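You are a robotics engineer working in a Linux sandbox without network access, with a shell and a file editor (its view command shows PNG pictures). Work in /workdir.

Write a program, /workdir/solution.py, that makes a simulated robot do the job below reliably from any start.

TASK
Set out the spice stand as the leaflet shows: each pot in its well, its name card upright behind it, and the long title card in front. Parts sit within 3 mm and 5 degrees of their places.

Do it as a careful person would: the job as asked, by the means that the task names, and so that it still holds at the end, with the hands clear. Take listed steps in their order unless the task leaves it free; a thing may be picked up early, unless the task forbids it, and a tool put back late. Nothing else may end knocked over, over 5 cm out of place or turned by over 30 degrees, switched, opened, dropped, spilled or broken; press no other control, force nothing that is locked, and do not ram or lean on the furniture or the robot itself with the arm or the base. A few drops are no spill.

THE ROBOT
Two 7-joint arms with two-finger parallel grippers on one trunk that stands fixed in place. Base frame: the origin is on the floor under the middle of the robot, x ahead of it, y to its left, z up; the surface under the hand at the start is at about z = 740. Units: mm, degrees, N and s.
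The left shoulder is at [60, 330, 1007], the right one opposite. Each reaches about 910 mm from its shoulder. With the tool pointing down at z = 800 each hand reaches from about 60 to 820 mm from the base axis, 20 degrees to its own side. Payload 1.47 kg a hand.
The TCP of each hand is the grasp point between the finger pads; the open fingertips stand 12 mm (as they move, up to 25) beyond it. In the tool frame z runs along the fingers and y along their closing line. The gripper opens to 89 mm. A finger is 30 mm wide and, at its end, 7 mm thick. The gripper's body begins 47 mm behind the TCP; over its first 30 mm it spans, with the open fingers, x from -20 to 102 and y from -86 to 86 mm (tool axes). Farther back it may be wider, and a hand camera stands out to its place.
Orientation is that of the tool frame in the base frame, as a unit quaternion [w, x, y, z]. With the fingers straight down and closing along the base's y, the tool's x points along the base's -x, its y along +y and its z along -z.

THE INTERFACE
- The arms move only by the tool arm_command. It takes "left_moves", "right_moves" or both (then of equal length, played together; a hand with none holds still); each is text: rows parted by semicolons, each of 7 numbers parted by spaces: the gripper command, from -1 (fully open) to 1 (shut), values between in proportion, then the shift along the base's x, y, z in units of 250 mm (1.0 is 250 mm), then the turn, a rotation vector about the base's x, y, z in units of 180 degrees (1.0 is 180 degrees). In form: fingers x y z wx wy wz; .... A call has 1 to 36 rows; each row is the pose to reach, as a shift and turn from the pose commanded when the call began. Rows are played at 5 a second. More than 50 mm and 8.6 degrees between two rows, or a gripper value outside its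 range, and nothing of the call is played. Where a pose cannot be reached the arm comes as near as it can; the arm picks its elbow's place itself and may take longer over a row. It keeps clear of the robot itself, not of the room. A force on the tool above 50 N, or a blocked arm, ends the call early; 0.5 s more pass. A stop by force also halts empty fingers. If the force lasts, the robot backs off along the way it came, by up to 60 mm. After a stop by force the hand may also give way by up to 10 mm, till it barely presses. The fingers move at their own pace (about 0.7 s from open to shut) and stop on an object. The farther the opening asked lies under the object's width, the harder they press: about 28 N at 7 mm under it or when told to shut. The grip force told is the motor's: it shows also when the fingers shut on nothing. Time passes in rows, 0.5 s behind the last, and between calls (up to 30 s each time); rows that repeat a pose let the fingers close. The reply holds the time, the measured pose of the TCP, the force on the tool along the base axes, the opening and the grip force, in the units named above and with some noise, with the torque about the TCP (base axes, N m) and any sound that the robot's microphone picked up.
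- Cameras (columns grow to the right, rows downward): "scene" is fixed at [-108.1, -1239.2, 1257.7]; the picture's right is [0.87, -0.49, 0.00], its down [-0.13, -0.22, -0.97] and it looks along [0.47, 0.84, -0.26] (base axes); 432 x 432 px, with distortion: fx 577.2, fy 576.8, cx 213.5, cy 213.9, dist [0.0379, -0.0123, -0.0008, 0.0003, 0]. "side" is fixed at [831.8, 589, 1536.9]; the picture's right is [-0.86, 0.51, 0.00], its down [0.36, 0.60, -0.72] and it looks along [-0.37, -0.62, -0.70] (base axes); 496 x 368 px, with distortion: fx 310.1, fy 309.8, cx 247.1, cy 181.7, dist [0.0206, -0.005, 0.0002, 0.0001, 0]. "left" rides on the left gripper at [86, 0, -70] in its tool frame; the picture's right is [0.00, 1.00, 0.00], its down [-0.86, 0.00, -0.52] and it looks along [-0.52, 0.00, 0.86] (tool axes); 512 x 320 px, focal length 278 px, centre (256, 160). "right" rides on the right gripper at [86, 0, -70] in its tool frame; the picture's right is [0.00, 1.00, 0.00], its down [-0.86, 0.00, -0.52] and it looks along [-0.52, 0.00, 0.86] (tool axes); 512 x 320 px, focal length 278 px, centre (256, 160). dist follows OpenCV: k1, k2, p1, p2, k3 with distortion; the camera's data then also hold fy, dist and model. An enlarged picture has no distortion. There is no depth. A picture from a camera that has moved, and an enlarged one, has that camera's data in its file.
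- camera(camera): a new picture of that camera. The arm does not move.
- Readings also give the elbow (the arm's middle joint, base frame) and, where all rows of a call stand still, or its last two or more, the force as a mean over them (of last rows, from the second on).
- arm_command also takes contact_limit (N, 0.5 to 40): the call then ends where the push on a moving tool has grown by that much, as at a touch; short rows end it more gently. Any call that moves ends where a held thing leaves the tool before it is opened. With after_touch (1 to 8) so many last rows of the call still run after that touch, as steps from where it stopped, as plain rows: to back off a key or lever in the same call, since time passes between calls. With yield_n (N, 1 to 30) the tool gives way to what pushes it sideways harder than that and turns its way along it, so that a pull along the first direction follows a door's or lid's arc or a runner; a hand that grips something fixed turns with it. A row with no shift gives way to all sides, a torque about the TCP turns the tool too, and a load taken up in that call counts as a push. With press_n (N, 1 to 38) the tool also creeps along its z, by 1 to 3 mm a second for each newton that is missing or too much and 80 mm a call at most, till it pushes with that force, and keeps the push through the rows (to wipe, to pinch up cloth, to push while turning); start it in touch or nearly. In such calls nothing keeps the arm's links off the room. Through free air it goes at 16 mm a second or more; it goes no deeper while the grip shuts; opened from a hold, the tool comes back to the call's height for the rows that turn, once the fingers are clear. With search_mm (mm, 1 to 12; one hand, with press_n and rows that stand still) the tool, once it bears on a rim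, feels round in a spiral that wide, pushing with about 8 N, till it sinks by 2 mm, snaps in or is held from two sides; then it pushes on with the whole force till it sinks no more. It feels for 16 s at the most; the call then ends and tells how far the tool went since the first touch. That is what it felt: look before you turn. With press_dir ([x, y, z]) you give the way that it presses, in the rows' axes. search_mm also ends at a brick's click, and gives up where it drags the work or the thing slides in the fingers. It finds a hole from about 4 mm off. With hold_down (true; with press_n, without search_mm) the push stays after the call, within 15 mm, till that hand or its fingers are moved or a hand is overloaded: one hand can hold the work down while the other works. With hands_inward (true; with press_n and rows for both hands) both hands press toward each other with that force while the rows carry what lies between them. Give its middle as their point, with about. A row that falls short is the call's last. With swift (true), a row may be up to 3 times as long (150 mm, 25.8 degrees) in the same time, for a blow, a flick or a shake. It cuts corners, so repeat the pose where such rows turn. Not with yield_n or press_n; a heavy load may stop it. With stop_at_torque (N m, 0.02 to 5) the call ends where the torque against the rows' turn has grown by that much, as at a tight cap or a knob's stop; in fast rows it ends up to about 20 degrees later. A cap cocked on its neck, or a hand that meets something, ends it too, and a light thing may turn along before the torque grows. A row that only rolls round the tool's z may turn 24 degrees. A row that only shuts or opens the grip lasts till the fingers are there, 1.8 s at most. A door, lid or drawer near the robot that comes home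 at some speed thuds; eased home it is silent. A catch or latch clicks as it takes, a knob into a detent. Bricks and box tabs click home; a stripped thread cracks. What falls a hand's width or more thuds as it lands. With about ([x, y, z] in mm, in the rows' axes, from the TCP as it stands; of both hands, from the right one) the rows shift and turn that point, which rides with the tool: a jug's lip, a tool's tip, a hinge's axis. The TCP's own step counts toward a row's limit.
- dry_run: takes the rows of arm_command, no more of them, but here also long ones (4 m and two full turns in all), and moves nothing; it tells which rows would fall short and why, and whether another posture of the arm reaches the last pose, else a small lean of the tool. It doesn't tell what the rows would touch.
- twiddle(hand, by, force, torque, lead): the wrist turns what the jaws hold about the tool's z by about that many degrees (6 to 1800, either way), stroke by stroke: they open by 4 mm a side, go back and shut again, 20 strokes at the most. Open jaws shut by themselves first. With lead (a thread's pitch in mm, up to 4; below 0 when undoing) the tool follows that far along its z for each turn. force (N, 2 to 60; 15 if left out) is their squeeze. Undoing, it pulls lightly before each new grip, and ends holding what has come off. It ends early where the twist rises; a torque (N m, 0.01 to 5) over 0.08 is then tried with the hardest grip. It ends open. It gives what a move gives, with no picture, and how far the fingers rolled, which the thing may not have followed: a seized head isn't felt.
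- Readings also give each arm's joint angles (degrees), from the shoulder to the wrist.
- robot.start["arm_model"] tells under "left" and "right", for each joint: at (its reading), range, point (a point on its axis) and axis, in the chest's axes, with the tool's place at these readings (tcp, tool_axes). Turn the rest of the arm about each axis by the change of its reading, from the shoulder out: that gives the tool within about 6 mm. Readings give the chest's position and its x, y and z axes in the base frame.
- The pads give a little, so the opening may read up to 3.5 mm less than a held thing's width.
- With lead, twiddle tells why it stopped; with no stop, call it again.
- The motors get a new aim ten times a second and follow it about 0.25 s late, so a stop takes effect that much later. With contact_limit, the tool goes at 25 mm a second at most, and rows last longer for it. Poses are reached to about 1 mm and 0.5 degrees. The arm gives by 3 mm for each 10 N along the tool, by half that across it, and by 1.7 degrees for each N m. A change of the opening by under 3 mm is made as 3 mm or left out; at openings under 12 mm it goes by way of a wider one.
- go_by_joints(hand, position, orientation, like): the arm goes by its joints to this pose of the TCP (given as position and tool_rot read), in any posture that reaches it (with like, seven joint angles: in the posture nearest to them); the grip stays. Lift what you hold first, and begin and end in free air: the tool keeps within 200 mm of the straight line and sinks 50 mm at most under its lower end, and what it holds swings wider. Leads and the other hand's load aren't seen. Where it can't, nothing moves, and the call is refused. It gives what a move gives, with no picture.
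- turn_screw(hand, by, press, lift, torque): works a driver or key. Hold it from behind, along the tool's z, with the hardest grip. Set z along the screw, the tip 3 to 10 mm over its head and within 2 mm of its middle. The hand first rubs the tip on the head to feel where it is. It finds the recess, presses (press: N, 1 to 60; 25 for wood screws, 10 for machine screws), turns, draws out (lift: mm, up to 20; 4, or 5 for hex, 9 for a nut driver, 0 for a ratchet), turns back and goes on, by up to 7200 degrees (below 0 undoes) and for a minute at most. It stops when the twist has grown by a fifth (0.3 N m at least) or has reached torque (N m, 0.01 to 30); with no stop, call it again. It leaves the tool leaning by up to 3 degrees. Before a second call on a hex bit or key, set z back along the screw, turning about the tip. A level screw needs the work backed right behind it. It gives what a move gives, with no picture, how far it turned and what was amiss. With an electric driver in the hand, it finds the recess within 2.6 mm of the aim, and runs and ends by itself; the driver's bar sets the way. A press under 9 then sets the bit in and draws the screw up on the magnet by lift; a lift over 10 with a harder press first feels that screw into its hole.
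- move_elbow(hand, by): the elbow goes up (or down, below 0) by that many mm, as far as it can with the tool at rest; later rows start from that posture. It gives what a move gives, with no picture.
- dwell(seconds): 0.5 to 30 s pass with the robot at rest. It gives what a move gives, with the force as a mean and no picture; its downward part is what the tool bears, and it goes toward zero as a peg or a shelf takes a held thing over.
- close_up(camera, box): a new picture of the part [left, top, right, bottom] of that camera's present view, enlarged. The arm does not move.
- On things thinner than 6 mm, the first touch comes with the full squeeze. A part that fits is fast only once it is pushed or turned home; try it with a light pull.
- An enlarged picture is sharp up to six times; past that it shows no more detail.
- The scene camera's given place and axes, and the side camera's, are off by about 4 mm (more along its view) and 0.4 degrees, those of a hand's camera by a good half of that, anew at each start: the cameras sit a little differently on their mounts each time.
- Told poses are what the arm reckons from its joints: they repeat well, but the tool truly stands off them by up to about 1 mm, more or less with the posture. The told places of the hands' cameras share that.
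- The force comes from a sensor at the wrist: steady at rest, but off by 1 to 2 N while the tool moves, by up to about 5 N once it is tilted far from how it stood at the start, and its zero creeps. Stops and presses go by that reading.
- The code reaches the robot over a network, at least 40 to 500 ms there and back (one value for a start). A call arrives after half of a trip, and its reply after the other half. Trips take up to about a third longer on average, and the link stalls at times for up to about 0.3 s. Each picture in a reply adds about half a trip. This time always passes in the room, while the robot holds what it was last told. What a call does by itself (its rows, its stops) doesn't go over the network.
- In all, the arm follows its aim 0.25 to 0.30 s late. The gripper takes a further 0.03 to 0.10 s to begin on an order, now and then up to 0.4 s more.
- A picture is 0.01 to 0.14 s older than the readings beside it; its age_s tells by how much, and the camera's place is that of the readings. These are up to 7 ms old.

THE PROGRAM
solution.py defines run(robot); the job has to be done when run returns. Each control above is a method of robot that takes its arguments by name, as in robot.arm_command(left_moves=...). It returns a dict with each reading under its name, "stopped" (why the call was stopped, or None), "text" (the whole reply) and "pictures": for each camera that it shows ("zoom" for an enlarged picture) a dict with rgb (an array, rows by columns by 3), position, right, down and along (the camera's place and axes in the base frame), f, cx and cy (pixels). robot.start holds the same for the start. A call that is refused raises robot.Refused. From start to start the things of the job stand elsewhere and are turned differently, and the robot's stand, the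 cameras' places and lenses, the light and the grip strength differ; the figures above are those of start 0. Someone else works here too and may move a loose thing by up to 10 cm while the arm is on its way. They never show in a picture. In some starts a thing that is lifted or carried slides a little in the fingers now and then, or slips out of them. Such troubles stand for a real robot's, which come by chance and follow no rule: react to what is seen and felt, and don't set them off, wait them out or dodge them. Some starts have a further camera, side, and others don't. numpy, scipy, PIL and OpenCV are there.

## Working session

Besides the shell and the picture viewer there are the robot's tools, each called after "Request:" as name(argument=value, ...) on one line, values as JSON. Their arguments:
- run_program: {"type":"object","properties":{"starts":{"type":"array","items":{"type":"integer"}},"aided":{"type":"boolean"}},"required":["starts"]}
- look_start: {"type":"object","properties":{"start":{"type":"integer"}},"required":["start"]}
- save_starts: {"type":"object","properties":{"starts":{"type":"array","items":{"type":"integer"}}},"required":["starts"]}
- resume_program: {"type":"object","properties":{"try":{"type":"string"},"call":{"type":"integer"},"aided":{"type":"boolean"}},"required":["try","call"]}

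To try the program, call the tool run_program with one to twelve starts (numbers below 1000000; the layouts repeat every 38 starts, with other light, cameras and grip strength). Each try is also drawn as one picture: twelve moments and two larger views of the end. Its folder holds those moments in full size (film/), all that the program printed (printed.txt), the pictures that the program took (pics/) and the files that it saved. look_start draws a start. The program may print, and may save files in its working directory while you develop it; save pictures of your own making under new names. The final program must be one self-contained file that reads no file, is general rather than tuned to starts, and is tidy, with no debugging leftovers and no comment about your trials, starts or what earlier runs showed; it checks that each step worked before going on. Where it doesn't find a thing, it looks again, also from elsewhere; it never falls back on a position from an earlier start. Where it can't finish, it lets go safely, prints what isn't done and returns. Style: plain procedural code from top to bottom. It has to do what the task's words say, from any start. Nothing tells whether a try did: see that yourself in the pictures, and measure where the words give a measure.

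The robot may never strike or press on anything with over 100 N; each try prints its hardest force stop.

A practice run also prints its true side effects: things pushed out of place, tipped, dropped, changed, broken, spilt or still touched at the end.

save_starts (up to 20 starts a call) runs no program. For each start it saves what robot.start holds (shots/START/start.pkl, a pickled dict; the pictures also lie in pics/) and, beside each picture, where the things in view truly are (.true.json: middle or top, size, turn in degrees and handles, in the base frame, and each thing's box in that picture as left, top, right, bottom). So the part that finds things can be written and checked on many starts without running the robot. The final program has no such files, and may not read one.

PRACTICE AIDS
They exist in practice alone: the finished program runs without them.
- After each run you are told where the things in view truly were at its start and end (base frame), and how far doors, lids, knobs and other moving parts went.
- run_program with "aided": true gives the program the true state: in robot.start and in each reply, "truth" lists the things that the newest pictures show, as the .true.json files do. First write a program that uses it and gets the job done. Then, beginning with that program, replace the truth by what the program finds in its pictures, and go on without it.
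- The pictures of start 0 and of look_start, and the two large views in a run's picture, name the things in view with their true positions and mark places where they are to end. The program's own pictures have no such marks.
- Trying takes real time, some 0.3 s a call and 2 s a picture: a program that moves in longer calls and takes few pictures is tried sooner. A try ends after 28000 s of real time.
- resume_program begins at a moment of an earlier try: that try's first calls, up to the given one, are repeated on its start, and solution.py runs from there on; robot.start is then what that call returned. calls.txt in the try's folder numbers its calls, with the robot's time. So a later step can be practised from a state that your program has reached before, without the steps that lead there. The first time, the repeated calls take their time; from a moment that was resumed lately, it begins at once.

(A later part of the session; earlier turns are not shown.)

```bash
cd /workdir && ls && wc -l src/*.py && cat build.sh && cat src/a_model.py
```

```text
__pycache__
build.sh
core.py
dims.py
dv.py
e1.py
e2.py
e3.py
e4.py
e5.py
e6.py
ed.py
efit.py
exp.py
kin.py
lib0.py
lib1.py
mont.py
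pics
prog.py
rect.py
runs
shots
solution.py
src
src_v1
start0
t1.py
t2.py
t3.py
t4.py
t5.py
t6.py
tools_truth.py
v
x1.py
x2.py
x3.py
  195 src/a_model.py
  153 src/b_vision.py
  188 src/c_motion.py
  146 src/d_find.py
  468 src/e_work.py
   84 src/z_dev.py
 1234 total
#!/bin/bash
cd /workdir; cat src/[a-e]_*.py > core.py
if [ "$1" = final ]; then cp core.py solution.py; else cat core.py src/z_dev.py > solution.py; fi
python3 -m py_compile solution.py && wc -l solution.py
"""Set out the spice stand as its leaflet shows.

The left hand sets the pots. The right hand sets the cards while the left
hand's camera watches them. Poses are 4 x 4 matrices in the base frame, in mm.
"""
import itertools

import cv2
import numpy as np
from numpy.linalg import inv, norm
from scipy.optimize import least_squares, linear_sum_assignment
from scipy.spatial.transform import Rotation

# ------------------------------------------------------------------ the job

# The leaflet's rows, from left to right as seen from the stand's front.
BACK_ROW = ("salt", "pepper", "sumac")
FRONT_ROW = ("paprika", "turmeric", "oregano")
COLOURS = {"salt": (180, 175, 170), "pepper": (62, 60, 58), "sumac": (105, 65, 115),
           "paprika": (155, 62, 55), "turmeric": (175, 142, 55), "oregano": (78, 118, 68),
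           "title": (55, 90, 135)}
POTS = [spice + " pot" for spice in BACK_ROW + FRONT_ROW]
CARDS = [spice + " card" for spice in BACK_ROW + FRONT_ROW] + ["title card"]
STEPS = POTS[:3] + CARDS[:3] + POTS[3:] + CARDS[3:]

# A thing's frame: origin under its middle, x to the right, y to the back, z up.
TABLE = 740.0
BOARD = 12.0
TIERS = ((-96, -74, 19), (-74, 11, 30), (11, 96, 56))  # front, back, height
WELLS = [(x, y, z) for y, z in ((42, 56), (-43, 30)) for x in (-74, 0, 74)]
SLOTS = [(x, y + 39, z) for x, y, z in WELLS] + [(0, -87, 19)]
RACK_SLOTS = [(x, y, 24) for y in (80, 0) for x in (-72, 0, 72)] + [(0, -80, 24)]
DEPTH = 13.0  # of wells and slots
POT_RADIUS, POT_HEIGHT = 22.5, 38.0
CARD_SIZE = {name: (150, 38) if name == "title card" else (50, 66) for name in CARDS}
CARD_THICKNESS = 2.3

SHOULDER = {"left": np.array([60.0, 330.0, 1007.0]), "right": np.array([60.0, -330.0, 1007.0])}
FULLY_OPEN = 88.8

ROBOT = {}    # the robot and its last readings
AIM = {}      # the pose that each hand was last sent to
OPENING = {}  # the opening that each hand was last asked for
MOUNT = {}    # how each hand's camera truly sits, from where it is said to
POSE = {}     # where each thing was last seen
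CARRIER = {}  # what a thing rides on: the stand, the rack or a hand


class Trouble(Exception):
    """A step did not go as it should."""


# ----------------------------------------------------------------- geometry

def at(x=0.0, y=0.0, z=0.0, rx=0.0, ry=0.0, rz=0.0):
    """A pose from a shift and a rotation vector in degrees."""
    pose = np.eye(4)
    pose[:3, :3] = cv2.Rodrigues(np.radians([float(rx), ry, rz]))[0]
    pose[:3, 3] = x, y, z
    return pose


def parts(pose):
    """The six numbers from which at() makes this pose."""
    return np.r_[pose[:3, 3], Rotation.from_matrix(pose[:3, :3]).as_rotvec(degrees=True)]


def heading(vector):
    return np.degrees(np.arctan2(vector[1], vector[0]))


def placed(pose, points):
    return np.asarray(points, float) @ pose[:3, :3].T + pose[:3, 3]


def placed_edges(pose, edges):
    return np.c_[placed(pose, edges[:, :3]), edges[:, 3:] @ pose[:3, :3].T]


def line(a, b, spacing=3.0):
    """Edge samples (point, tangent) between two corners."""
    a, b = np.array(a, float), np.array(b, float)
    length = norm(b - a)
    steps = np.linspace(1.2, length - 1.2, max(3, int(length / spacing)))
    return np.c_[a + np.outer(steps / length, b - a), np.tile((b - a) / length, (len(steps), 1))]


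def rectangle(x, y, z, half_x, half_y, spacing=3.0):
    corners = [(x + i * half_x, y + j * half_y, z) for i, j in ((-1, -1), (1, -1), (1, 1), (-1, 1))]
    return np.vstack([line(corners[k - 1], corners[k], spacing) for k in range(4)])


def circle(x, y, z, radius, count=40):
    c, s = np.cos(np.arange(count) * 2 * np.pi / count), np.sin(np.arange(count) * 2 * np.pi / count)
    return np.c_[x + radius * c, y + radius * s, z + 0 * c, -s, c, 0 * c]


def block(xs, ys, zs, turn=0.0):
    """A box, as its pose and half sizes, from its limits."""
    limits = np.array([xs, ys, zs], float)
    return at(rz=turn) @ at(*limits.mean(1)), np.abs(np.diff(limits)[:, 0]) / 2


def build_shapes():
    """The edges that each thing shows, and the boxes that it fills."""
    edges, boxes = {}, {}
    stand = [line((-111, 96, 56), (111, 96, 56), 4)]
    for front, back, z in TIERS:
        stand += [line((-111, front, z), (111, front, z), 4)]
        stand += [line((x, front, z), (x, back, z)) for x in (-111, 111)]
    for x, y, z in WELLS:
        stand += [circle(x, y, z, 25.5), circle(x, y, z - 2, 23.5)]
    stand += [rectangle(*slot, CARD_SIZE[name][0] / 2 + 1.3, 3.2) for slot, name in zip(SLOTS, CARDS)]
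    edges["stand"] = np.vstack(stand)
    boxes["stand"] = [block((-111, 111), (front, back), (0, z)) for front, back, z in TIERS]

    rack = [rectangle(0, y, 24, 108, 9) for y in (-80, 0, 80)] + [rectangle(0, 0, BOARD, 110, 120, 6)]
    rack += [rectangle(*slot, CARD_SIZE[name][0] / 2 + 1.3, 3) for slot, name in zip(RACK_SLOTS, CARDS)]
    edges["rack"] = np.vstack(rack)
    boxes["rack"] = [block((-110, 110), (-120, 120), (0, BOARD))]
    boxes["rack"] += [block((-108, 108), (y - 9, y + 9), (BOARD, 24)) for y in (-80, 0, 80)]

    edges["pot board"] = rectangle(0, 0, BOARD, 85, 120)
    boxes["pot board"] = [block((-85, 85), (-120, 120), (0, BOARD))]

    for name in POTS:
        edges[name] = np.vstack([circle(0, 0, POT_HEIGHT - 1, POT_RADIUS), circle(0, 0, POT_HEIGHT, 19.5),
                                 circle(0, 0, 1.7, POT_RADIUS)])
        boxes[name] = [block((-21.5, 21.5), (-5.8, 5.8), (0, POT_HEIGHT), turn) for turn in range(0, 180, 30)]
    for name, (length, height) in CARD_SIZE.items():
        faces = [rectangle(0, height / 2, z * CARD_THICKNESS / 2, length / 2, height / 2, 2) for z in (-1, 1)]
        edges[name] = placed_edges(at(rx=90), np.vstack(faces))
        boxes[name] = [block((-length / 2, length / 2), (-CARD_THICKNESS / 2, CARD_THICKNESS / 2), (0, height))]
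    return edges, boxes


EDGES, BOXES = build_shapes()
SEAT = {name: at(x, y, z - DEPTH) for name, (x, y, z) in zip(POTS + CARDS, WELLS + SLOTS)}
DOWN = at(ry=180)


def fingertip(width):
    """How far the fingertips stand beyond the TCP at this opening."""
    return np.interp(width, (30, 45, 62, 75, FULLY_OPEN), (24.4, 23.3, 21, 17.5, 12))


def hand_boxes(width):
    """The fingers, the gripper's body, the wrist and the camera, in the tool frame."""
    tip, gap = fingertip(width), width / 2
    boxes = []
    for side in (-1, 1):
        boxes += [block((-15, 15), (side * gap, side * (gap + 7)), (tip - 42, tip)),
                  block((-15, 15), (side * gap, side * (gap + 13)), (tip - 42, tip - 9)),
                  block((-15, 15), (side * gap, side * (gap + 20)), (-47, tip - 42)),
                  block((-12, 12), (side * gap, side * (55 + 0.7 * gap)), (-77, tip - 58))]
    return boxes + [block((-20, 20), (-55, 55), (-77, -47)), block((-42, 42), (-55, 55), (-290, -77)),
                    block((42, 102), (-24, 24), (-110, -47))]


def things(*leave_out):
    """The boxes of all known things, in the base frame."""
    return [(POSE[name] @ pose, half) for name in BOXES if name in POSE and name not in leave_out
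            for pose, half in BOXES[name]]


def in_boxes(points, boxes):
    """The points in each box's own frame, and the boxes' half sizes."""
    poses, halves = (np.array(column) for column in zip(*boxes))
    return (np.atleast_2d(points) - poses[:, None, :3, 3]) @ poses[:, :3, :3], halves[:, None]


def hidden(points, eye, boxes, margin):
    """Which points have a box between them and the eye."""
    start, half = in_boxes(points, boxes)
    ray = in_boxes(eye, boxes)[0] - start + 1e-9
    a, b = (-half - margin - start) / ray, (half + margin - start) / ray
    enter, leave = np.minimum(a, b).max(2).clip(0), np.maximum(a, b).min(2)
    return ((enter < leave) & (leave < 1)).any(0)


def skin(boxes, spacing=9.0):
    """Points along the edges of the boxes."""
    points = []
    for pose, half in boxes:
        axes = [np.linspace(-h, h, min(12, 2 + int(2 * h / spacing))) for h in half]
        grid = np.array(list(itertools.product(*axes)))
        points.append(placed(pose, grid[(np.abs(grid) > half - 1e-6).sum(1) >= 2]))
    return np.vstack(points)


def clearance(points, boxes):
    """The least distance from the points to the boxes; negative inside one."""
    local, half = in_boxes(points, boxes)
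    outside = np.abs(local) - half
    return (norm(outside.clip(0), axis=2) + outside.max(2).clip(None, 0)).min()
```

```bash
cd /workdir && cat src/b_vision.py src/c_motion.py
```

```text
# ------------------------------------------------------------------- vision

def make_view(picture, hand, hands):
    """A picture with its camera's pose; hands are the boxes that may block it."""
    u, _, v = np.linalg.svd(np.array([picture["right"], picture["down"], picture["along"]]).T)
    pose = at(*picture["position"])
    pose[:3, :3] = u @ v
    image = cv2.GaussianBlur(np.log(np.asarray(picture["rgb"], np.float32) + 25), (0, 0), 0.8)
    return {"hand": hand, "pose": pose, "image": image, "hands": hands, "f": picture["f"],
            "centre": np.array([picture["cx"], picture["cy"]]), "size": np.array(image.shape[1::-1])}


def camera_pose(view):
    return view["pose"] @ MOUNT[view["hand"]]


def pixels(view, camera, points):
    local = (points - camera[:3, 3]) @ camera[:3, :3]
    return local[..., :2] / local[..., 2:].clip(1) * view["f"] + view["centre"]


def sample(view, spots):
    spots = (spots - 0.5).clip(-9, 9999).astype(np.float32)
    return cv2.remap(view["image"], spots[..., 0], spots[..., 1], cv2.INTER_LINEAR,
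                     borderMode=cv2.BORDER_REPLICATE)


def in_sight(view, name, pose, points):
    """Which of a thing's points (in its own frame) the view shows."""
    camera = camera_pose(view)
    points, eye = placed(pose, points), camera[:3, 3]
    spots = pixels(view, camera, points)
    seen = (spots > 4).all(1) & (spots < view["size"] - 4).all(1)
    toward = (eye - points) / norm(eye - points, axis=1)[:, None]
    own = [(pose @ box, half) for box, half in BOXES[name]]
    seen &= ~hidden(points + toward * (4.5 if name == "stand" else 0.3), eye, own, -0.05)
    return seen & ~hidden(points + toward * 3, eye, things(name) + view["hands"], 0.8)


def projected(view, camera, pose, edges):
    """Where edge samples fall in the picture, and their normals there."""
    edges = placed_edges(pose, edges)
    spots = pixels(view, camera, edges[:, :3])
    along = pixels(view, camera, edges[:, :3] + 0.1 * edges[:, 3:]) - spots
    return spots, along[:, ::-1] * (1, -1) / (norm(along, axis=1)[:, None] + 1e-9)


def nearest_edges(view, spots, normals, radius):
    """The offset along each normal to a near, clear edge, and that edge's strength."""
    steps = np.arange(-radius - 1.5, radius + 1.51, 0.5)
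    across = spots[:, None] + steps[:, None] * normals[:, None]
    along = normals[:, None, ::-1] * (1, -1)
    profile = sum(sample(view, across + k * along) for k in (-1.5, 0, 1.5)) / 3
    slope = norm(profile[:, 2:] - profile[:, :-2], axis=2)
    before, here, after, steps = slope[:, :-2], slope[:, 1:-1], slope[:, 2:], steps[2:-2]
    merit = (here >= before) * (here > after) * here.clip(0, 0.15) * np.exp(-(steps / radius) ** 2)
    best = np.arange(len(spots)), merit.argmax(1)
    bend = np.minimum(before - 2 * here + after, -1e-9)[best]
    offset = steps[best[1]] + (0.25 * (before - after)[best] / bend).clip(-0.5, 0.5)
    return offset, here[best] * (merit[best] > 0)


def agreement(view, camera, pose, edges):
    """How well the picture bears out these edges: near 0 by chance, at most 1."""
    spots, normals = projected(view, camera, pose, edges)
    steps = 0.7 * np.stack([normals, normals[:, ::-1] * (1, -1)], 1)
    change = ((sample(view, spots[:, None] + steps) - sample(view, spots[:, None] - steps)) ** 2).sum(2)
    return float(np.mean((change[:, 0] - change[:, 1]) / (change.sum(1) + 0.04 ** 2)))


def fit(view, name, guess, spreads, play=2.5):
    """The thing's pose fitted to the picture's edges, and its agreement.

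    spreads tell how far the guess may be off along and about its own axes.
    """
    camera, free = camera_pose(view), np.flatnonzero(spreads)
    prior, values = np.array(spreads, float)[free] ** -2, np.zeros(6)
    for stage, share in enumerate((1, 0.8, 0.6, 0.4, 0.25, 0, 0)):
        pose = guess @ at(*values)
        if stage in (0, 3):
            edges = EDGES[name][in_sight(view, name, pose, EDGES[name][:, :3])]
        if len(edges) < 20:
            return guess, 0.0
        radius = max(2.0, share * play * view["f"] / norm(pose[:3, 3] - camera[:3, 3]))
        spots, normals = projected(view, camera, pose, edges)
        offsets, strengths = nearest_edges(view, spots, normals, radius)
        weights = (strengths / 0.1).clip(0, 1) * (strengths > 0.015)
        nudged = [pixels(view, camera, placed(guess @ at(*(values + 1e-3 * unit)), edges[:, :3]))
                  for unit in np.eye(6)[free]]
        slopes, step = ((np.array(nudged) - spots) * normals).sum(2) / 1e-3, np.zeros(len(free))
        for _ in range(6):
            weighted = slopes * weights / (1 + ((step @ slopes - offsets) / (radius / 4)) ** 2)
            step = np.linalg.solve(weighted @ slopes.T + np.diag(prior), weighted @ offsets - prior * values[free])
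        values[free] += step
    return guess @ at(*values), agreement(view, camera, guess @ at(*values), edges)


def sweep(view, pose, edges, reach, turns, count=1, cell=1.5):
    """The best matches of the edges when slid in the pose's x-y plane and turned about its z."""
    size = cv2.getOptimalDFTSize(int(2 * (reach + norm(edges[:, :2], axis=1).max()) / cell) + 8)
    x, y = np.meshgrid(*[(np.arange(size) - size // 2) * cell] * 2)
    levels, fields = np.round(edges[:, 2], 1), {}
    for z in np.unique(levels):
        spots = pixels(view, camera_pose(view), placed(pose, np.stack([x, y, z + 0 * x], -1)))
        plan = cv2.GaussianBlur(sample(view, spots), (0, 0), 0.7)
        down, across = np.gradient(plan, axis=(0, 1))
        field = ((across + 1j * down) ** 2).sum(2)
        inside = (spots > 3).all(2) & (spots < view["size"] - 3).all(2)
        fields[z] = np.fft.fft2((inside * field / (np.abs(field) + 0.025 ** 2)).astype(np.complex64))
    best, best_turn = np.full(x.shape, -np.inf), np.zeros(x.shape)
    for turn in turns:
        turned, total = placed_edges(at(rz=turn), edges), 0
        cells = np.round(turned[:, :2] / cell).astype(int)
        for z, field in fields.items():
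            stamp, on = np.zeros(x.shape, np.complex64), levels == z
            np.add.at(stamp, (cells[on, 1], cells[on, 0]), -(turned[on, 3] + 1j * turned[on, 4]) ** 2)
            total = total + field * np.fft.fft2(stamp).conj()
        score = np.fft.ifft2(total).real
        best_turn[score > best] = turn
        best = np.maximum(best, score)
    best[np.hypot(x, y) > reach] = -np.inf
    found = []
    for _ in range(count):
        peak = np.unravel_index(best.argmax(), best.shape)
        found.append(pose @ at(x[peak], y[peak], rz=best_turn[peak]))
        best[np.hypot(x - x[peak], y - y[peak]) < min(12, reach / 4)] = -np.inf
    return found


def best_fit(view, name, guesses, spreads):
    return max((fit(view, name, guess, spreads) for guess in guesses), key=lambda result: result[1])


def colour_misfit(view, name, pose):
    """How far the colour of a pot or card at this pose is from each spice's; None if unseen."""
    if name in POTS:
        points = np.vstack([circle(0, 0, POT_HEIGHT, 20.7), circle(0, 0, 28, POT_RADIUS)])[:, :3]
    else:
        points = np.vstack([EDGES[name][:, :3] * (k, 1, k) + (0, 0, (1 - k) * 0.6 * CARD_SIZE[name][1])
                            for k in (0.88, 0.7)])
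    points = points[in_sight(view, name, pose, points)]
    if len(points) < 10:
        return None
    seen = np.median(sample(view, pixels(view, camera_pose(view), placed(pose, points))[None])[0], axis=0)
    differences = {spice: seen - np.log(np.add(rgb, 25)) for spice, rgb in COLOURS.items()}
    return {spice: norm(d - 0.8 * d.mean()) for spice, d in differences.items()}


def has_colour(view, name, pose):
    misfit = colour_misfit(view, name, pose)
    return misfit is not None and misfit[name.split()[0]] < min(misfit.values()) + 0.05


# ------------------------------------------------------------------- motion

def other(hand):
    return "left" if hand == "right" else "right"


def tool(hand):
    """The measured pose of a hand's TCP."""
    w, x, y, z = ROBOT["readings"][hand + "_tool_rot"]
    pose = at(*ROBOT["readings"][hand + "_position"])
    pose[:3, :3] = Rotation.from_quat([x, y, z, w]).as_matrix()
    return pose


def width(hand):
    return ROBOT["readings"][hand + "_width"]


def solid(hand):
    return [(tool(hand) @ pose, half) for pose, half in hand_boxes(width(hand))]


def load(hand):
    return [name for name, carrier in CARRIER.items() if carrier == hand]


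def holds(hand, name):
    """Whether the fingers stand as far apart as the part is thick."""
    return abs(width(hand) - 44.5) < 3.5 if name in POTS else abs(width(hand) - CARD_THICKNESS) < 1.3


def carry_along(carrier, old, new):
    for name in load(carrier):
        POSE[name] = new @ inv(old) @ POSE[name]


def from_shoulder(hand, pose):
    """From the shoulder to the wrist, in the base frame and in the tool's."""
    span = pose[:3, 3] - 247 * pose[:3, 2] - SHOULDER[hand]
    return span, span @ pose[:3, :3]


def slack(hand, pose):
    """How far the arm is from full stretch."""
    x, y, z = from_shoulder(hand, pose)[1]
    return 648.8 - np.hypot(z, np.hypot(x, y) - 76)


def roll(hand, pose):
    """The last joint's angle; it cannot pass 0 = 360, where the camera faces the shoulder."""
    return heading(from_shoulder(hand, pose)[1] * (-1, -1, 1)) % 360


def strain(hand, pose):
    """A cost for poses near the end of the arm's reach or of its last joint's travel."""
    spare, turn = slack(hand, pose), 180 - abs(roll(hand, pose) - 180)
    return max(0, 32 - spare) ** 2 / 12 + 20 * max(0, 4 - spare) + max(0, 35 - turn) ** 2 / 10


def eased(hand, pose):
    """The pose, leaned outward as far as is needed to reach it with ease."""
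    x, y, _ = pose[:3, 3] - SHOULDER[hand]
    for lean in range(30):
        leaned = at(*pose[:3, 3], *np.array([y, -x, 0]) * lean / np.hypot(x, y)) @ at(*-pose[:3, 3]) @ pose
        if slack(hand, leaned) >= 14:
            break
    return leaned


def path(hand, start, goal, step):
    """Poses along the straight way to the goal, turning the way that the last joint allows."""
    axis = np.cross(start[:3, 2], goal[:3, 2])
    swing = axis / (norm(axis) + 1e-12) * np.degrees(np.arctan2(norm(axis), start[:3, 2] @ goal[:3, 2]))
    twist = heading((inv(at(0, 0, 0, *swing) @ start) @ goal)[:, 0])
    first = roll(hand, start)
    measured = 180 + ROBOT["readings"][hand + "_joint angles"][6] * (1 if hand == "left" else -1)
    if abs(measured - first) > 330:
        first += 360 * np.sign(measured - first)
    wanted = first - roll(hand, goal) + heading(from_shoulder(hand, start)[0]) - heading(from_shoulder(hand, goal)[0])
    twist += 360 * round((wanted - twist) / 360)
    shift = goal[:3, 3] - start[:3, 3]
    count = int(np.ceil(max(1, norm(shift) / step, (abs(twist) + norm(swing)) / min(8, step / 3))))
    return [at(*(start[:3, 3] + k * shift), *k * swing) @ at(*-start[:3, 3]) @ start @ at(rz=k * twist)
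            for k in np.arange(1, count + 1) / count]


def move(hand, *goals, opening=None, step=35, still=1, limit=None):
    """Go straight from goal to goal. With a force limit, returns whether the hand touched."""
    OPENING[hand] = OPENING[hand] if opening is None else opening
    poses, fingers = [], np.clip(1 - 2 * OPENING[hand] / FULLY_OPEN, -1, 1)
    for start, goal in zip((AIM[hand],) + goals, goals):
        poses += poses[-1:] + path(hand, start, goal, step)
    poses += (poses[-1:] or [AIM[hand]]) * still
    while poses:
        now, poses, before = poses[:30], poses[30:], tool(hand)
        rows = [np.r_[fingers, (pose - AIM[hand])[:3, 3] / 250, parts(pose @ inv(AIM[hand]))[3:] / 180] for pose in now]
        arguments = {hand + "_moves": ";".join(" ".join("%.6f" % value for value in row) for row in rows)}
        if limit:
            arguments["contact_limit"] = limit
        ROBOT["readings"] = ROBOT["robot"].arm_command(**arguments)
        carry_along(hand, before, tool(hand))
        stopped, miss = ROBOT["readings"]["stopped"], parts(inv(now[-1]) @ tool(hand))
        for name in load(hand):
            if not holds(hand, name):
                AIM[hand] = tool(hand)
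                del CARRIER[name]
                ROBOT["lost at"] = POSE.pop(name)
                raise Trouble("the %s slipped out of the fingers" % name)
        AIM[hand] = now[-1]
        if stopped or (not limit and (norm(miss[:3]) > 1.8 or norm(miss[3:]) > 1.2)):
            AIM[hand] = tool(hand)
        elif still > 1 and not poses and not limit:  # keeps the tally of aims from drifting off
            AIM[hand] = now[-1] @ at(*0.2 * miss)
        if stopped and limit:
            return True
        if stopped or norm(miss[:3]) > (18 if limit else 8) or norm(miss[3:]) > 4:
            AIM[hand] = tool(hand)
            raise Trouble("the %s arm was stopped: %s" % (hand, stopped or "it fell short"))
    return False


def set_fingers(hand, opening):
    move(hand, opening=opening, still=3)


def raised(pose, by):
    return at(z=by) @ pose


def travel(hand, goal, opening=None, still=3):
    """Go to the goal, over everything that stands between, and no higher than that."""
    start, widest = AIM[hand], max(width(hand), opening or 0)
    points = skin(hand_boxes(widest) + [(inv(tool(hand)) @ POSE[name] @ pose, half)
                                        for name in load(hand) for pose, half in BOXES[name]])
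    obstacles = things(*load(hand)) + [block((0, 1200), (-900, 900), (0, TABLE))]
    if norm(parts(inv(start) @ goal)) < 1.5 and opening in (None, OPENING[hand]):
        return
    for height in np.arange(min(start[2, 3], goal[2, 3]), 1200, 4):
        first, last = (eased(hand, raised(pose, max(0, height - pose[2, 3]))) for pose in (start, goal))
        if all(clearance(placed(pose, points), obstacles) > 9 for pose in [first] + path(hand, first, last, 15)):
            break
    if first[2, 3] > start[2, 3] + 1:
        move(hand, first, step=20, still=0)
    move(hand, last, opening=opening, step=25 if load(hand) else 40, still=still if last[2, 3] < goal[2, 3] + 1 else 0)
    if not np.allclose(last, goal, atol=0.01):
        move(hand, goal, step=15, still=still)


def park(hand):
    """Put a hand out of the way, with its arm's joints unwound."""
    side = 1 if hand == "left" else -1
    goal = at(560, 480 * side, 1020, rz=75 * side) @ DOWN
    natural = np.array([-17, 12, 0, 88, 0, 80, (roll(hand, goal) - 180) * side])
    if norm((AIM[hand] - goal)[:3, 3]) < 5:
        return
    if AIM[hand][2, 3] < 950:
        move(hand, eased(hand, raised(AIM[hand], 955 - AIM[hand][2, 3])), step=20, still=0)
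    x, y, z, w = Rotation.from_matrix(goal[:3, :3]).as_quat().tolist()
    before = tool(hand)
    ROBOT["readings"] = ROBOT["robot"].go_by_joints(hand=hand, position=goal[:3, 3].tolist(),
                                                    orientation=[w, x, y, z], like=natural.tolist())
    carry_along(hand, before, tool(hand))
    AIM[hand] = goal if norm((tool(hand) - goal)[:3, 3]) < 5 else tool(hand)


def viewpoint(hand, target, bearing, slant, distance):
    """A hand's pose, in easy reach, whose camera has the target in view above the fingertips."""
    pose = at(*target, rz=bearing) @ at(ry=-slant) @ at(z=distance, ry=21) @ DOWN @ at(-86, 0, 70)
    x, y, _ = target - SHOULDER[hand]
    for lean in range(0, 50, 2):
        leaned = at(*target, *np.array([y, -x, 0]) * lean / np.hypot(x, y)) @ at(*-target) @ pose
        if slack(hand, leaned) > 30:
            break
    return leaned


def take_view(hand, point=None, span=None):
    """A new picture of a hand's camera; with a point, enlarged to span mm around it."""
    blockers = solid("left") + solid("right")
    if point is None:
        return make_view(ROBOT["robot"].camera(camera=hand)["pictures"][hand], hand, blockers)
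    local = placed(inv(tool(hand) @ at(86, 0, -70) @ at(ry=-31.2) @ at(rz=90)), point)
    size = np.array([8, 5]) * int(np.clip(span * 278 / local[2] / 8, 12, 64))
    corner = (local[:2] / local[2] * 278 + (256, 160) - size / 2).clip(0, (512, 320) - size).astype(int)
    reply = ROBOT["robot"].close_up(camera=hand, box=[*corner.tolist(), *(corner + size).tolist()])
    return make_view(reply["pictures"]["zoom"], hand, blockers)
```

```bash
cd /workdir && cat src/d_find.py src/z_dev.py
```

```text
# ----------------------------------------------------------- finding things

FLAT = (9, 9, 0, 0, 0, 5)  # spreads for a thing that stands on the table
UPRIGHT = (9, 9, 0, 0, 0, 0)  # the same for a round one
SURE = 0.62  # the least agreement at which a thing counts as seen


def note(name, pose):
    """Record where a thing is, with all that rides on it."""
    carry_along(name, POSE.get(name, pose), pose)
    POSE[name] = pose


def overviews(hand, around):
    """Views of the table, first at a spot and then about it, each with the place that it shows."""
    for dx, dy in ((0, 0), (0, 130), (0, -130), (-130, 0), (60, 0)):
        spot = at(around[0] + dx, around[1] + dy, TABLE)
        bearings = np.arange(0, 70, 5) * (1 if hand == "left" else -1)
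        poses = [viewpoint(hand, spot[:3, 3], bearing, 33, 400) for bearing in bearings]
        travel(hand, next((pose for pose in poses if strain(hand, pose) < 3), poses[-1]),
               None if load(hand) else FULLY_OPEN)
        yield take_view(hand), spot


def follow(view, name, reach=10, least=SURE):
    """Find the stand or a board again near where it was; returns whether it is there."""
    guesses = [POSE[name]] + sweep(view, POSE[name], EDGES[name], reach, (-2, 0, 2))
    pose, quality = best_fit(view, name, guesses, FLAT)
    if quality > least:
        note(name, pose)
    return quality > least


def find_stand(hand, around):
    for view, spot in overviews(hand, around):
        pose, quality = best_fit(view, "stand", sweep(view, spot, EDGES["stand"], 220, range(0, 360, 2), 3, 2), FLAT)
        if quality > 0.75 or (quality > SURE and load("stand")):
            if "stand" not in POSE or norm((pose - POSE["stand"])[:2, 3]) > 15:
                ROBOT["home"] = pose
            note("stand", pose)
            return view
    raise Trouble("the stand was not found")


def calibrate(hand, around):
    """Find the stand, and from three sides of it how the hand's camera sits on its mount."""
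    side = 1 if hand == "left" else -1
    for _ in range(3):
        views = [find_stand(hand, around)]
        stand = POSE["stand"]
        for bearing in (80 * side, -95 * side):
            travel(hand, viewpoint(hand, placed(stand, (0, 0, 35)), bearing, 21, 240))
            views.append(take_view(hand))
        seen = [best_fit(view, "stand", sweep(view, stand, EDGES["stand"], 16, (-1, 0, 1), 2), (9, 9, 5, 1, 1, 3))
                for view in views]

        def misfit(values):
            truly = inv(stand @ at(values[6], values[7], rz=values[8]))
            each = [parts(truly @ view["pose"] @ at(*values[:6]) @ inv(camera_pose(view)) @ pose)
                    for view, (pose, _) in zip(views, seen)]
            return np.r_[(each / np.repeat((0.4, 0.1), 3)).ravel(), values[:6] / np.repeat((2.5, 0.22), 3)]

        result = least_squares(misfit, np.zeros(9))
        if min(quality for _, quality in seen) > SURE and np.abs(result.fun).max() < 6:
            MOUNT[hand] = at(*result.x[:6])
            note("stand", stand @ at(result.x[6], result.x[7], rz=result.x[8]))
            return
    raise Trouble("the views of the stand do not agree")


def floor_under(pose):
    """The height at which a pot would stand at this place."""
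    if "pot board" not in POSE:
        return TABLE + BOARD
    boards = [(POSE[name] @ BOXES[name][0][0], BOXES[name][0][1]) for name in ("pot board", "rack") if name in POSE]
    return TABLE + BOARD * (clearance(np.r_[pose[:2, 3], TABLE + 1], boards) < 8)


def spot_pots(view, spot, names, reach):
    """Look for these pots standing on a board or on the table; returns the poses found."""
    rim, found, poses = EDGES[POTS[0]][EDGES[POTS[0]][:, 2] > 30], [], []
    known = {name: POSE.pop(name) for name in names if name in POSE}
    for height in (TABLE + BOARD, TABLE):
        for guess in sweep(view, at(spot[0, 3], spot[1, 3], height), rim, reach, [0], 14):
            if floor_under(guess) == height and clearance(placed(guess, (0, 0, 16)), things()) > 15:
                found.append(fit(view, names[0], guess, UPRIGHT))
    for pose, quality in sorted(found, key=lambda result: -result[1]):
        if quality > SURE and all(norm(pose[:2, 3] - kept[:2, 3]) > 40 for kept in poses):
            poses.append(pose)
    misfits = [colour_misfit(view, names[0], pose) for pose in poses]
    POSE.update(known)
    costs = np.array([[misfit[name.split()[0]] - min(misfit.values()) if misfit else 1 for misfit in misfits]
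                      for name in names])
    return {names[i]: poses[j] for i, j in zip(*linear_sum_assignment(costs)) if costs[i, j] < 0.12}


def find_pots(around):
    """Find the pots' board and all pots that are not yet in the stand; returns those not found."""
    missing = [name for name in POTS if name not in CARRIER]
    for view, spot in overviews("left", around):
        if "pot board" not in POSE or not follow(view, "pot board", least=0.4):
            last = POSE.pop("pot board", None)
            found = spot_pots(view, spot, missing, 260)
            POSE.update(found)
            middle = at(*np.mean([pose[:2, 3] for pose in found.values()], axis=0), TABLE) if found else spot
            guesses = sweep(view, middle, EDGES["pot board"], 110, np.arange(0, 180, 1.5), 3, 2)
            pose, quality = best_fit(view, "pot board", guesses, FLAT)
            if quality > 0.4 or last is not None:
                POSE["pot board"] = pose if quality > 0.4 else last
        found = spot_pots(view, spot, missing, 260)
        POSE.update(found)
        missing = [name for name in missing if name not in found]
        if not missing:
            break
    return missing


def find_cards(around):
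    """Find the rack, and which card stands in which of its slots."""
    for view, spot in overviews("right", around):
        waiting = [name for name in CARDS if CARRIER.get(name, "rack") == "rack"]
        slots = [at(x, y, BOARD) for x, y, _ in RACK_SLOTS]
        tops = [placed_edges(slot, EDGES[name][EDGES[name][:, 2] > CARD_SIZE[name][1] - 0.1])
                for slot, name in zip(slots, CARDS)]
        guess, = sweep(view, spot, np.vstack([EDGES["rack"]] + tops), 220, range(0, 360, 2), 1, 2)
        note("rack", guess)
        for name in waiting:
            if name not in POSE:
                POSE[name], CARRIER[name] = guess @ slots[CARDS.index(name)], "rack"
        if not follow(view, "rack"):
            continue
        for name in waiting:
            del POSE[name]
        costs = np.ones((len(waiting), len(slots)))
        for j, (slot, shape) in enumerate(zip(slots, CARDS)):
            misfit = colour_misfit(view, shape, POSE["rack"] @ slot)
            for i, name in enumerate(waiting):
                if misfit and CARD_SIZE[name] == CARD_SIZE[shape]:
                    costs[i, j] = misfit[name.split()[0]] - min(misfit.values())
        pairs = list(zip(*linear_sum_assignment(costs)))
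        POSE.update({waiting[i]: POSE["rack"] @ slots[j] for i, j in pairs})
        if all(costs[pair] < 0.12 for pair in pairs):
            return
    raise Trouble("the cards were not all found in their rack")


# ======== development only
import pickle as _pk, time as _tm, traceback as _tb
np.set_printoptions(precision=2, suppress=True, linewidth=200)
_D = {"n": 0, "truth": {}}
def _wrap(fname, after=None, before=None):
    f = globals()[fname]
    def g(*a, **k):
        if before: before(*a, **k)
        r = f(*a, **k)
        if after: after(r, *a, **k)
        return r
    globals()[fname] = g
def _clock(): return "%6.1f" % ROBOT["readings"].get("clock", 0)
def _mv(r, hand, *goals, **k):
    R = ROBOT["readings"]; e = parts(inv(goals[-1]) @ tool(hand)) if goals else np.zeros(6)
    print(_clock(), "  mv", hand[0], tool(hand)[:3, 3].round(), "e", e[:3].round(1), round(norm(e[3:]), 1), "sl %d roll %d w %.1f" % (slack(hand, tool(hand)), roll(hand, tool(hand)), width(hand)),
          "F", np.round(R[hand + "_wrist_force"], 0), "j", np.round(R[hand + "_joint angles"][:3]).astype(int), R["stopped"] or "", "SOUND " + R["text"][-200:] if "thud" in R["text"] or "click" in R["text"] else "")
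_wrap("move", _mv)
_wrap("park", lambda r, h: print(_clock(), "  park", h, tool(h)[:3, 3].round(), np.round(ROBOT["readings"][h + "_joint angles"]), ROBOT["readings"]["stopped"] or ""))
_make = make_view
def make_view(picture, hand, hands):
    v = _make(picture, hand, hands); _D["n"] += 1; v["n"] = _D["n"]
    d = {k: picture[k] for k in ("position", "right", "down", "along", "f", "cx", "cy")}
    d["png"] = cv2.imencode(".png", np.array(picture["rgb"])[:, :, ::-1])[1]
    _pk.dump(dict(picture=d, hand=hand, hands=hands, POSE=dict(POSE), MOUNT=dict(MOUNT), CARRIER=dict(CARRIER), tools={h: tool(h) for h in SHOULDER}), open("v%03d.pkl" % v["n"], "wb"))
    return v
def _bf(r, view, name, *a, **k): print(_clock(), "  fit v%d" % view["n"], name, parts(r[0]).round(1), "q %.2f" % r[1])
_wrap("best_fit", _bf)
def _f(r, view, name, guess, *a, **k):
    import sys
    if sys._getframe(2).f_code.co_name in ("still_there", "measure_held", "how_it_sits", "take"):
        print(_clock(), "  fit v%d" % view["n"], name, "d", parts(inv(guess) @ r[0]).round(1), "q %.2f" % r[1])
_wrap("fit", _f)
_wrap("calibrate", lambda r, h, *a: print(_clock(), "MOUNT", h, parts(MOUNT[h])))
_wrap("plan_pull", lambda r: print(_clock(), "PULL", r))
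_wrap("find_pots", lambda r, *a: print(_clock(), "POTS missing", r, {n[:4]: POSE[n][:3, 3].round().tolist() for n in POTS if n in POSE}, "pot board" in POSE))
_wrap("set_part", None, lambda n, *a: print(_clock(), "PART", n))
def _tr(name):
    t = ROBOT["readings"].get("truth", []); t = t["things"] if isinstance(t, dict) else t
    name = {"title card": "long title card"}.get(name, name.replace(" card", " name card"))
    return next(("TRUE tilt %s" % x["tilt"] for x in t if x["name"] == name), "")
_wrap("how_it_sits", lambda r, v, n: print(_clock(), "SITS v%d" % v["n"], n, r, parts(inv(POSE["stand"] @ SEAT[n]) @ POSE[n]).round(1), _tr(n)))
_wrap("inspect", lambda r: print(_clock(), "INSPECT", r))
_wrap("straighten", None, lambda n: print(_clock(), "STRAIGHTEN", n))
_wrap("regroup", None, lambda: print(_clock(), "REGROUP", ROBOT["readings"]["stopped"], "lost at", parts(ROBOT.get("lost at", at())).round(), ROBOT["readings"]["text"].split("right_elbow")[1].split("chest position")[0][25:].replace("\n", " ")))
_mh = measure_held
def measure_held(name, *a):
    b = POSE[name]; r = _mh(name, *a); print(_clock(), "HELD", name, parts(inv(b) @ POSE[name])); return r
_wrap("lower", lambda r, *a, **k: print(_clock(), "  lower short %.1f" % r))
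def _verdict():
    t = {}
    for c in ("scene", "right", "left"):
        r = ROBOT["robot"].camera(camera=c).get("truth")
        if r is None: return ""
        t.update({x["name"]: x for x in (r["things"] if isinstance(r, dict) else r)})
    t = {**_D["truth"], **t}
    if "spice stand" not in t: return "no stand"
    S = at(*t["spice stand"]["centre"][:2], 740, rz=t["spice stand"]["yaw"]); bad = []; worst = 0
    for n in STEPS:
        x = t.get({"title card": "long title card"}.get(n, n.replace(" card", " name card")))
        if not x: bad.append(n + "?"); continue
        e = placed(inv(S @ SEAT[n]), x["centre"]) - (0, 0, 19 if n in POTS else CARD_SIZE[n][1] / 2); worst = max(worst, norm(e))
        if norm(e) > 3 or x["tilt"] > 2: bad.append("%s %s tilt %s" % (n, e.round(), x["tilt"]))
    return "VERDICT %s worst %.1f" % (bad or "ok", worst)
_arm = {}
def _keep(r, hand, *a):
    ROBOT["robot"]; t = ROBOT["readings"].get("truth")
    if t is not None: _D["truth"].update({x["name"]: x for x in (t["things"] if isinstance(t, dict) else t)})
_wrap("move", lambda r, hand, *a, **k: _keep(r, hand))
_wrap("park", lambda r, hand: _keep(r, hand))
_run = run
def run(robot):
    import sys, io
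    out = sys.stdout; log = open("log.txt", "w"); sys.stdout = log; t = _tm.time()
    try:
        _run(robot)
    except Exception:
        _tb.print_exc(file=log); print("EXC", _tb.format_exc().splitlines()[-1], file=log)
    finally:
        sys.stdout = out; log.close()
    L = open("log.txt").read().splitlines()
    print("real %.0f s" % (_tm.time() - t), [l.split("INSPECT")[1] for l in L if "INSPECT" in l], "straighten", sum("STRAIGHTEN" in l for l in L), [l[:90] for l in L if l.startswith(("trying", "Not", "EXC", "The"))], _verdict())
```

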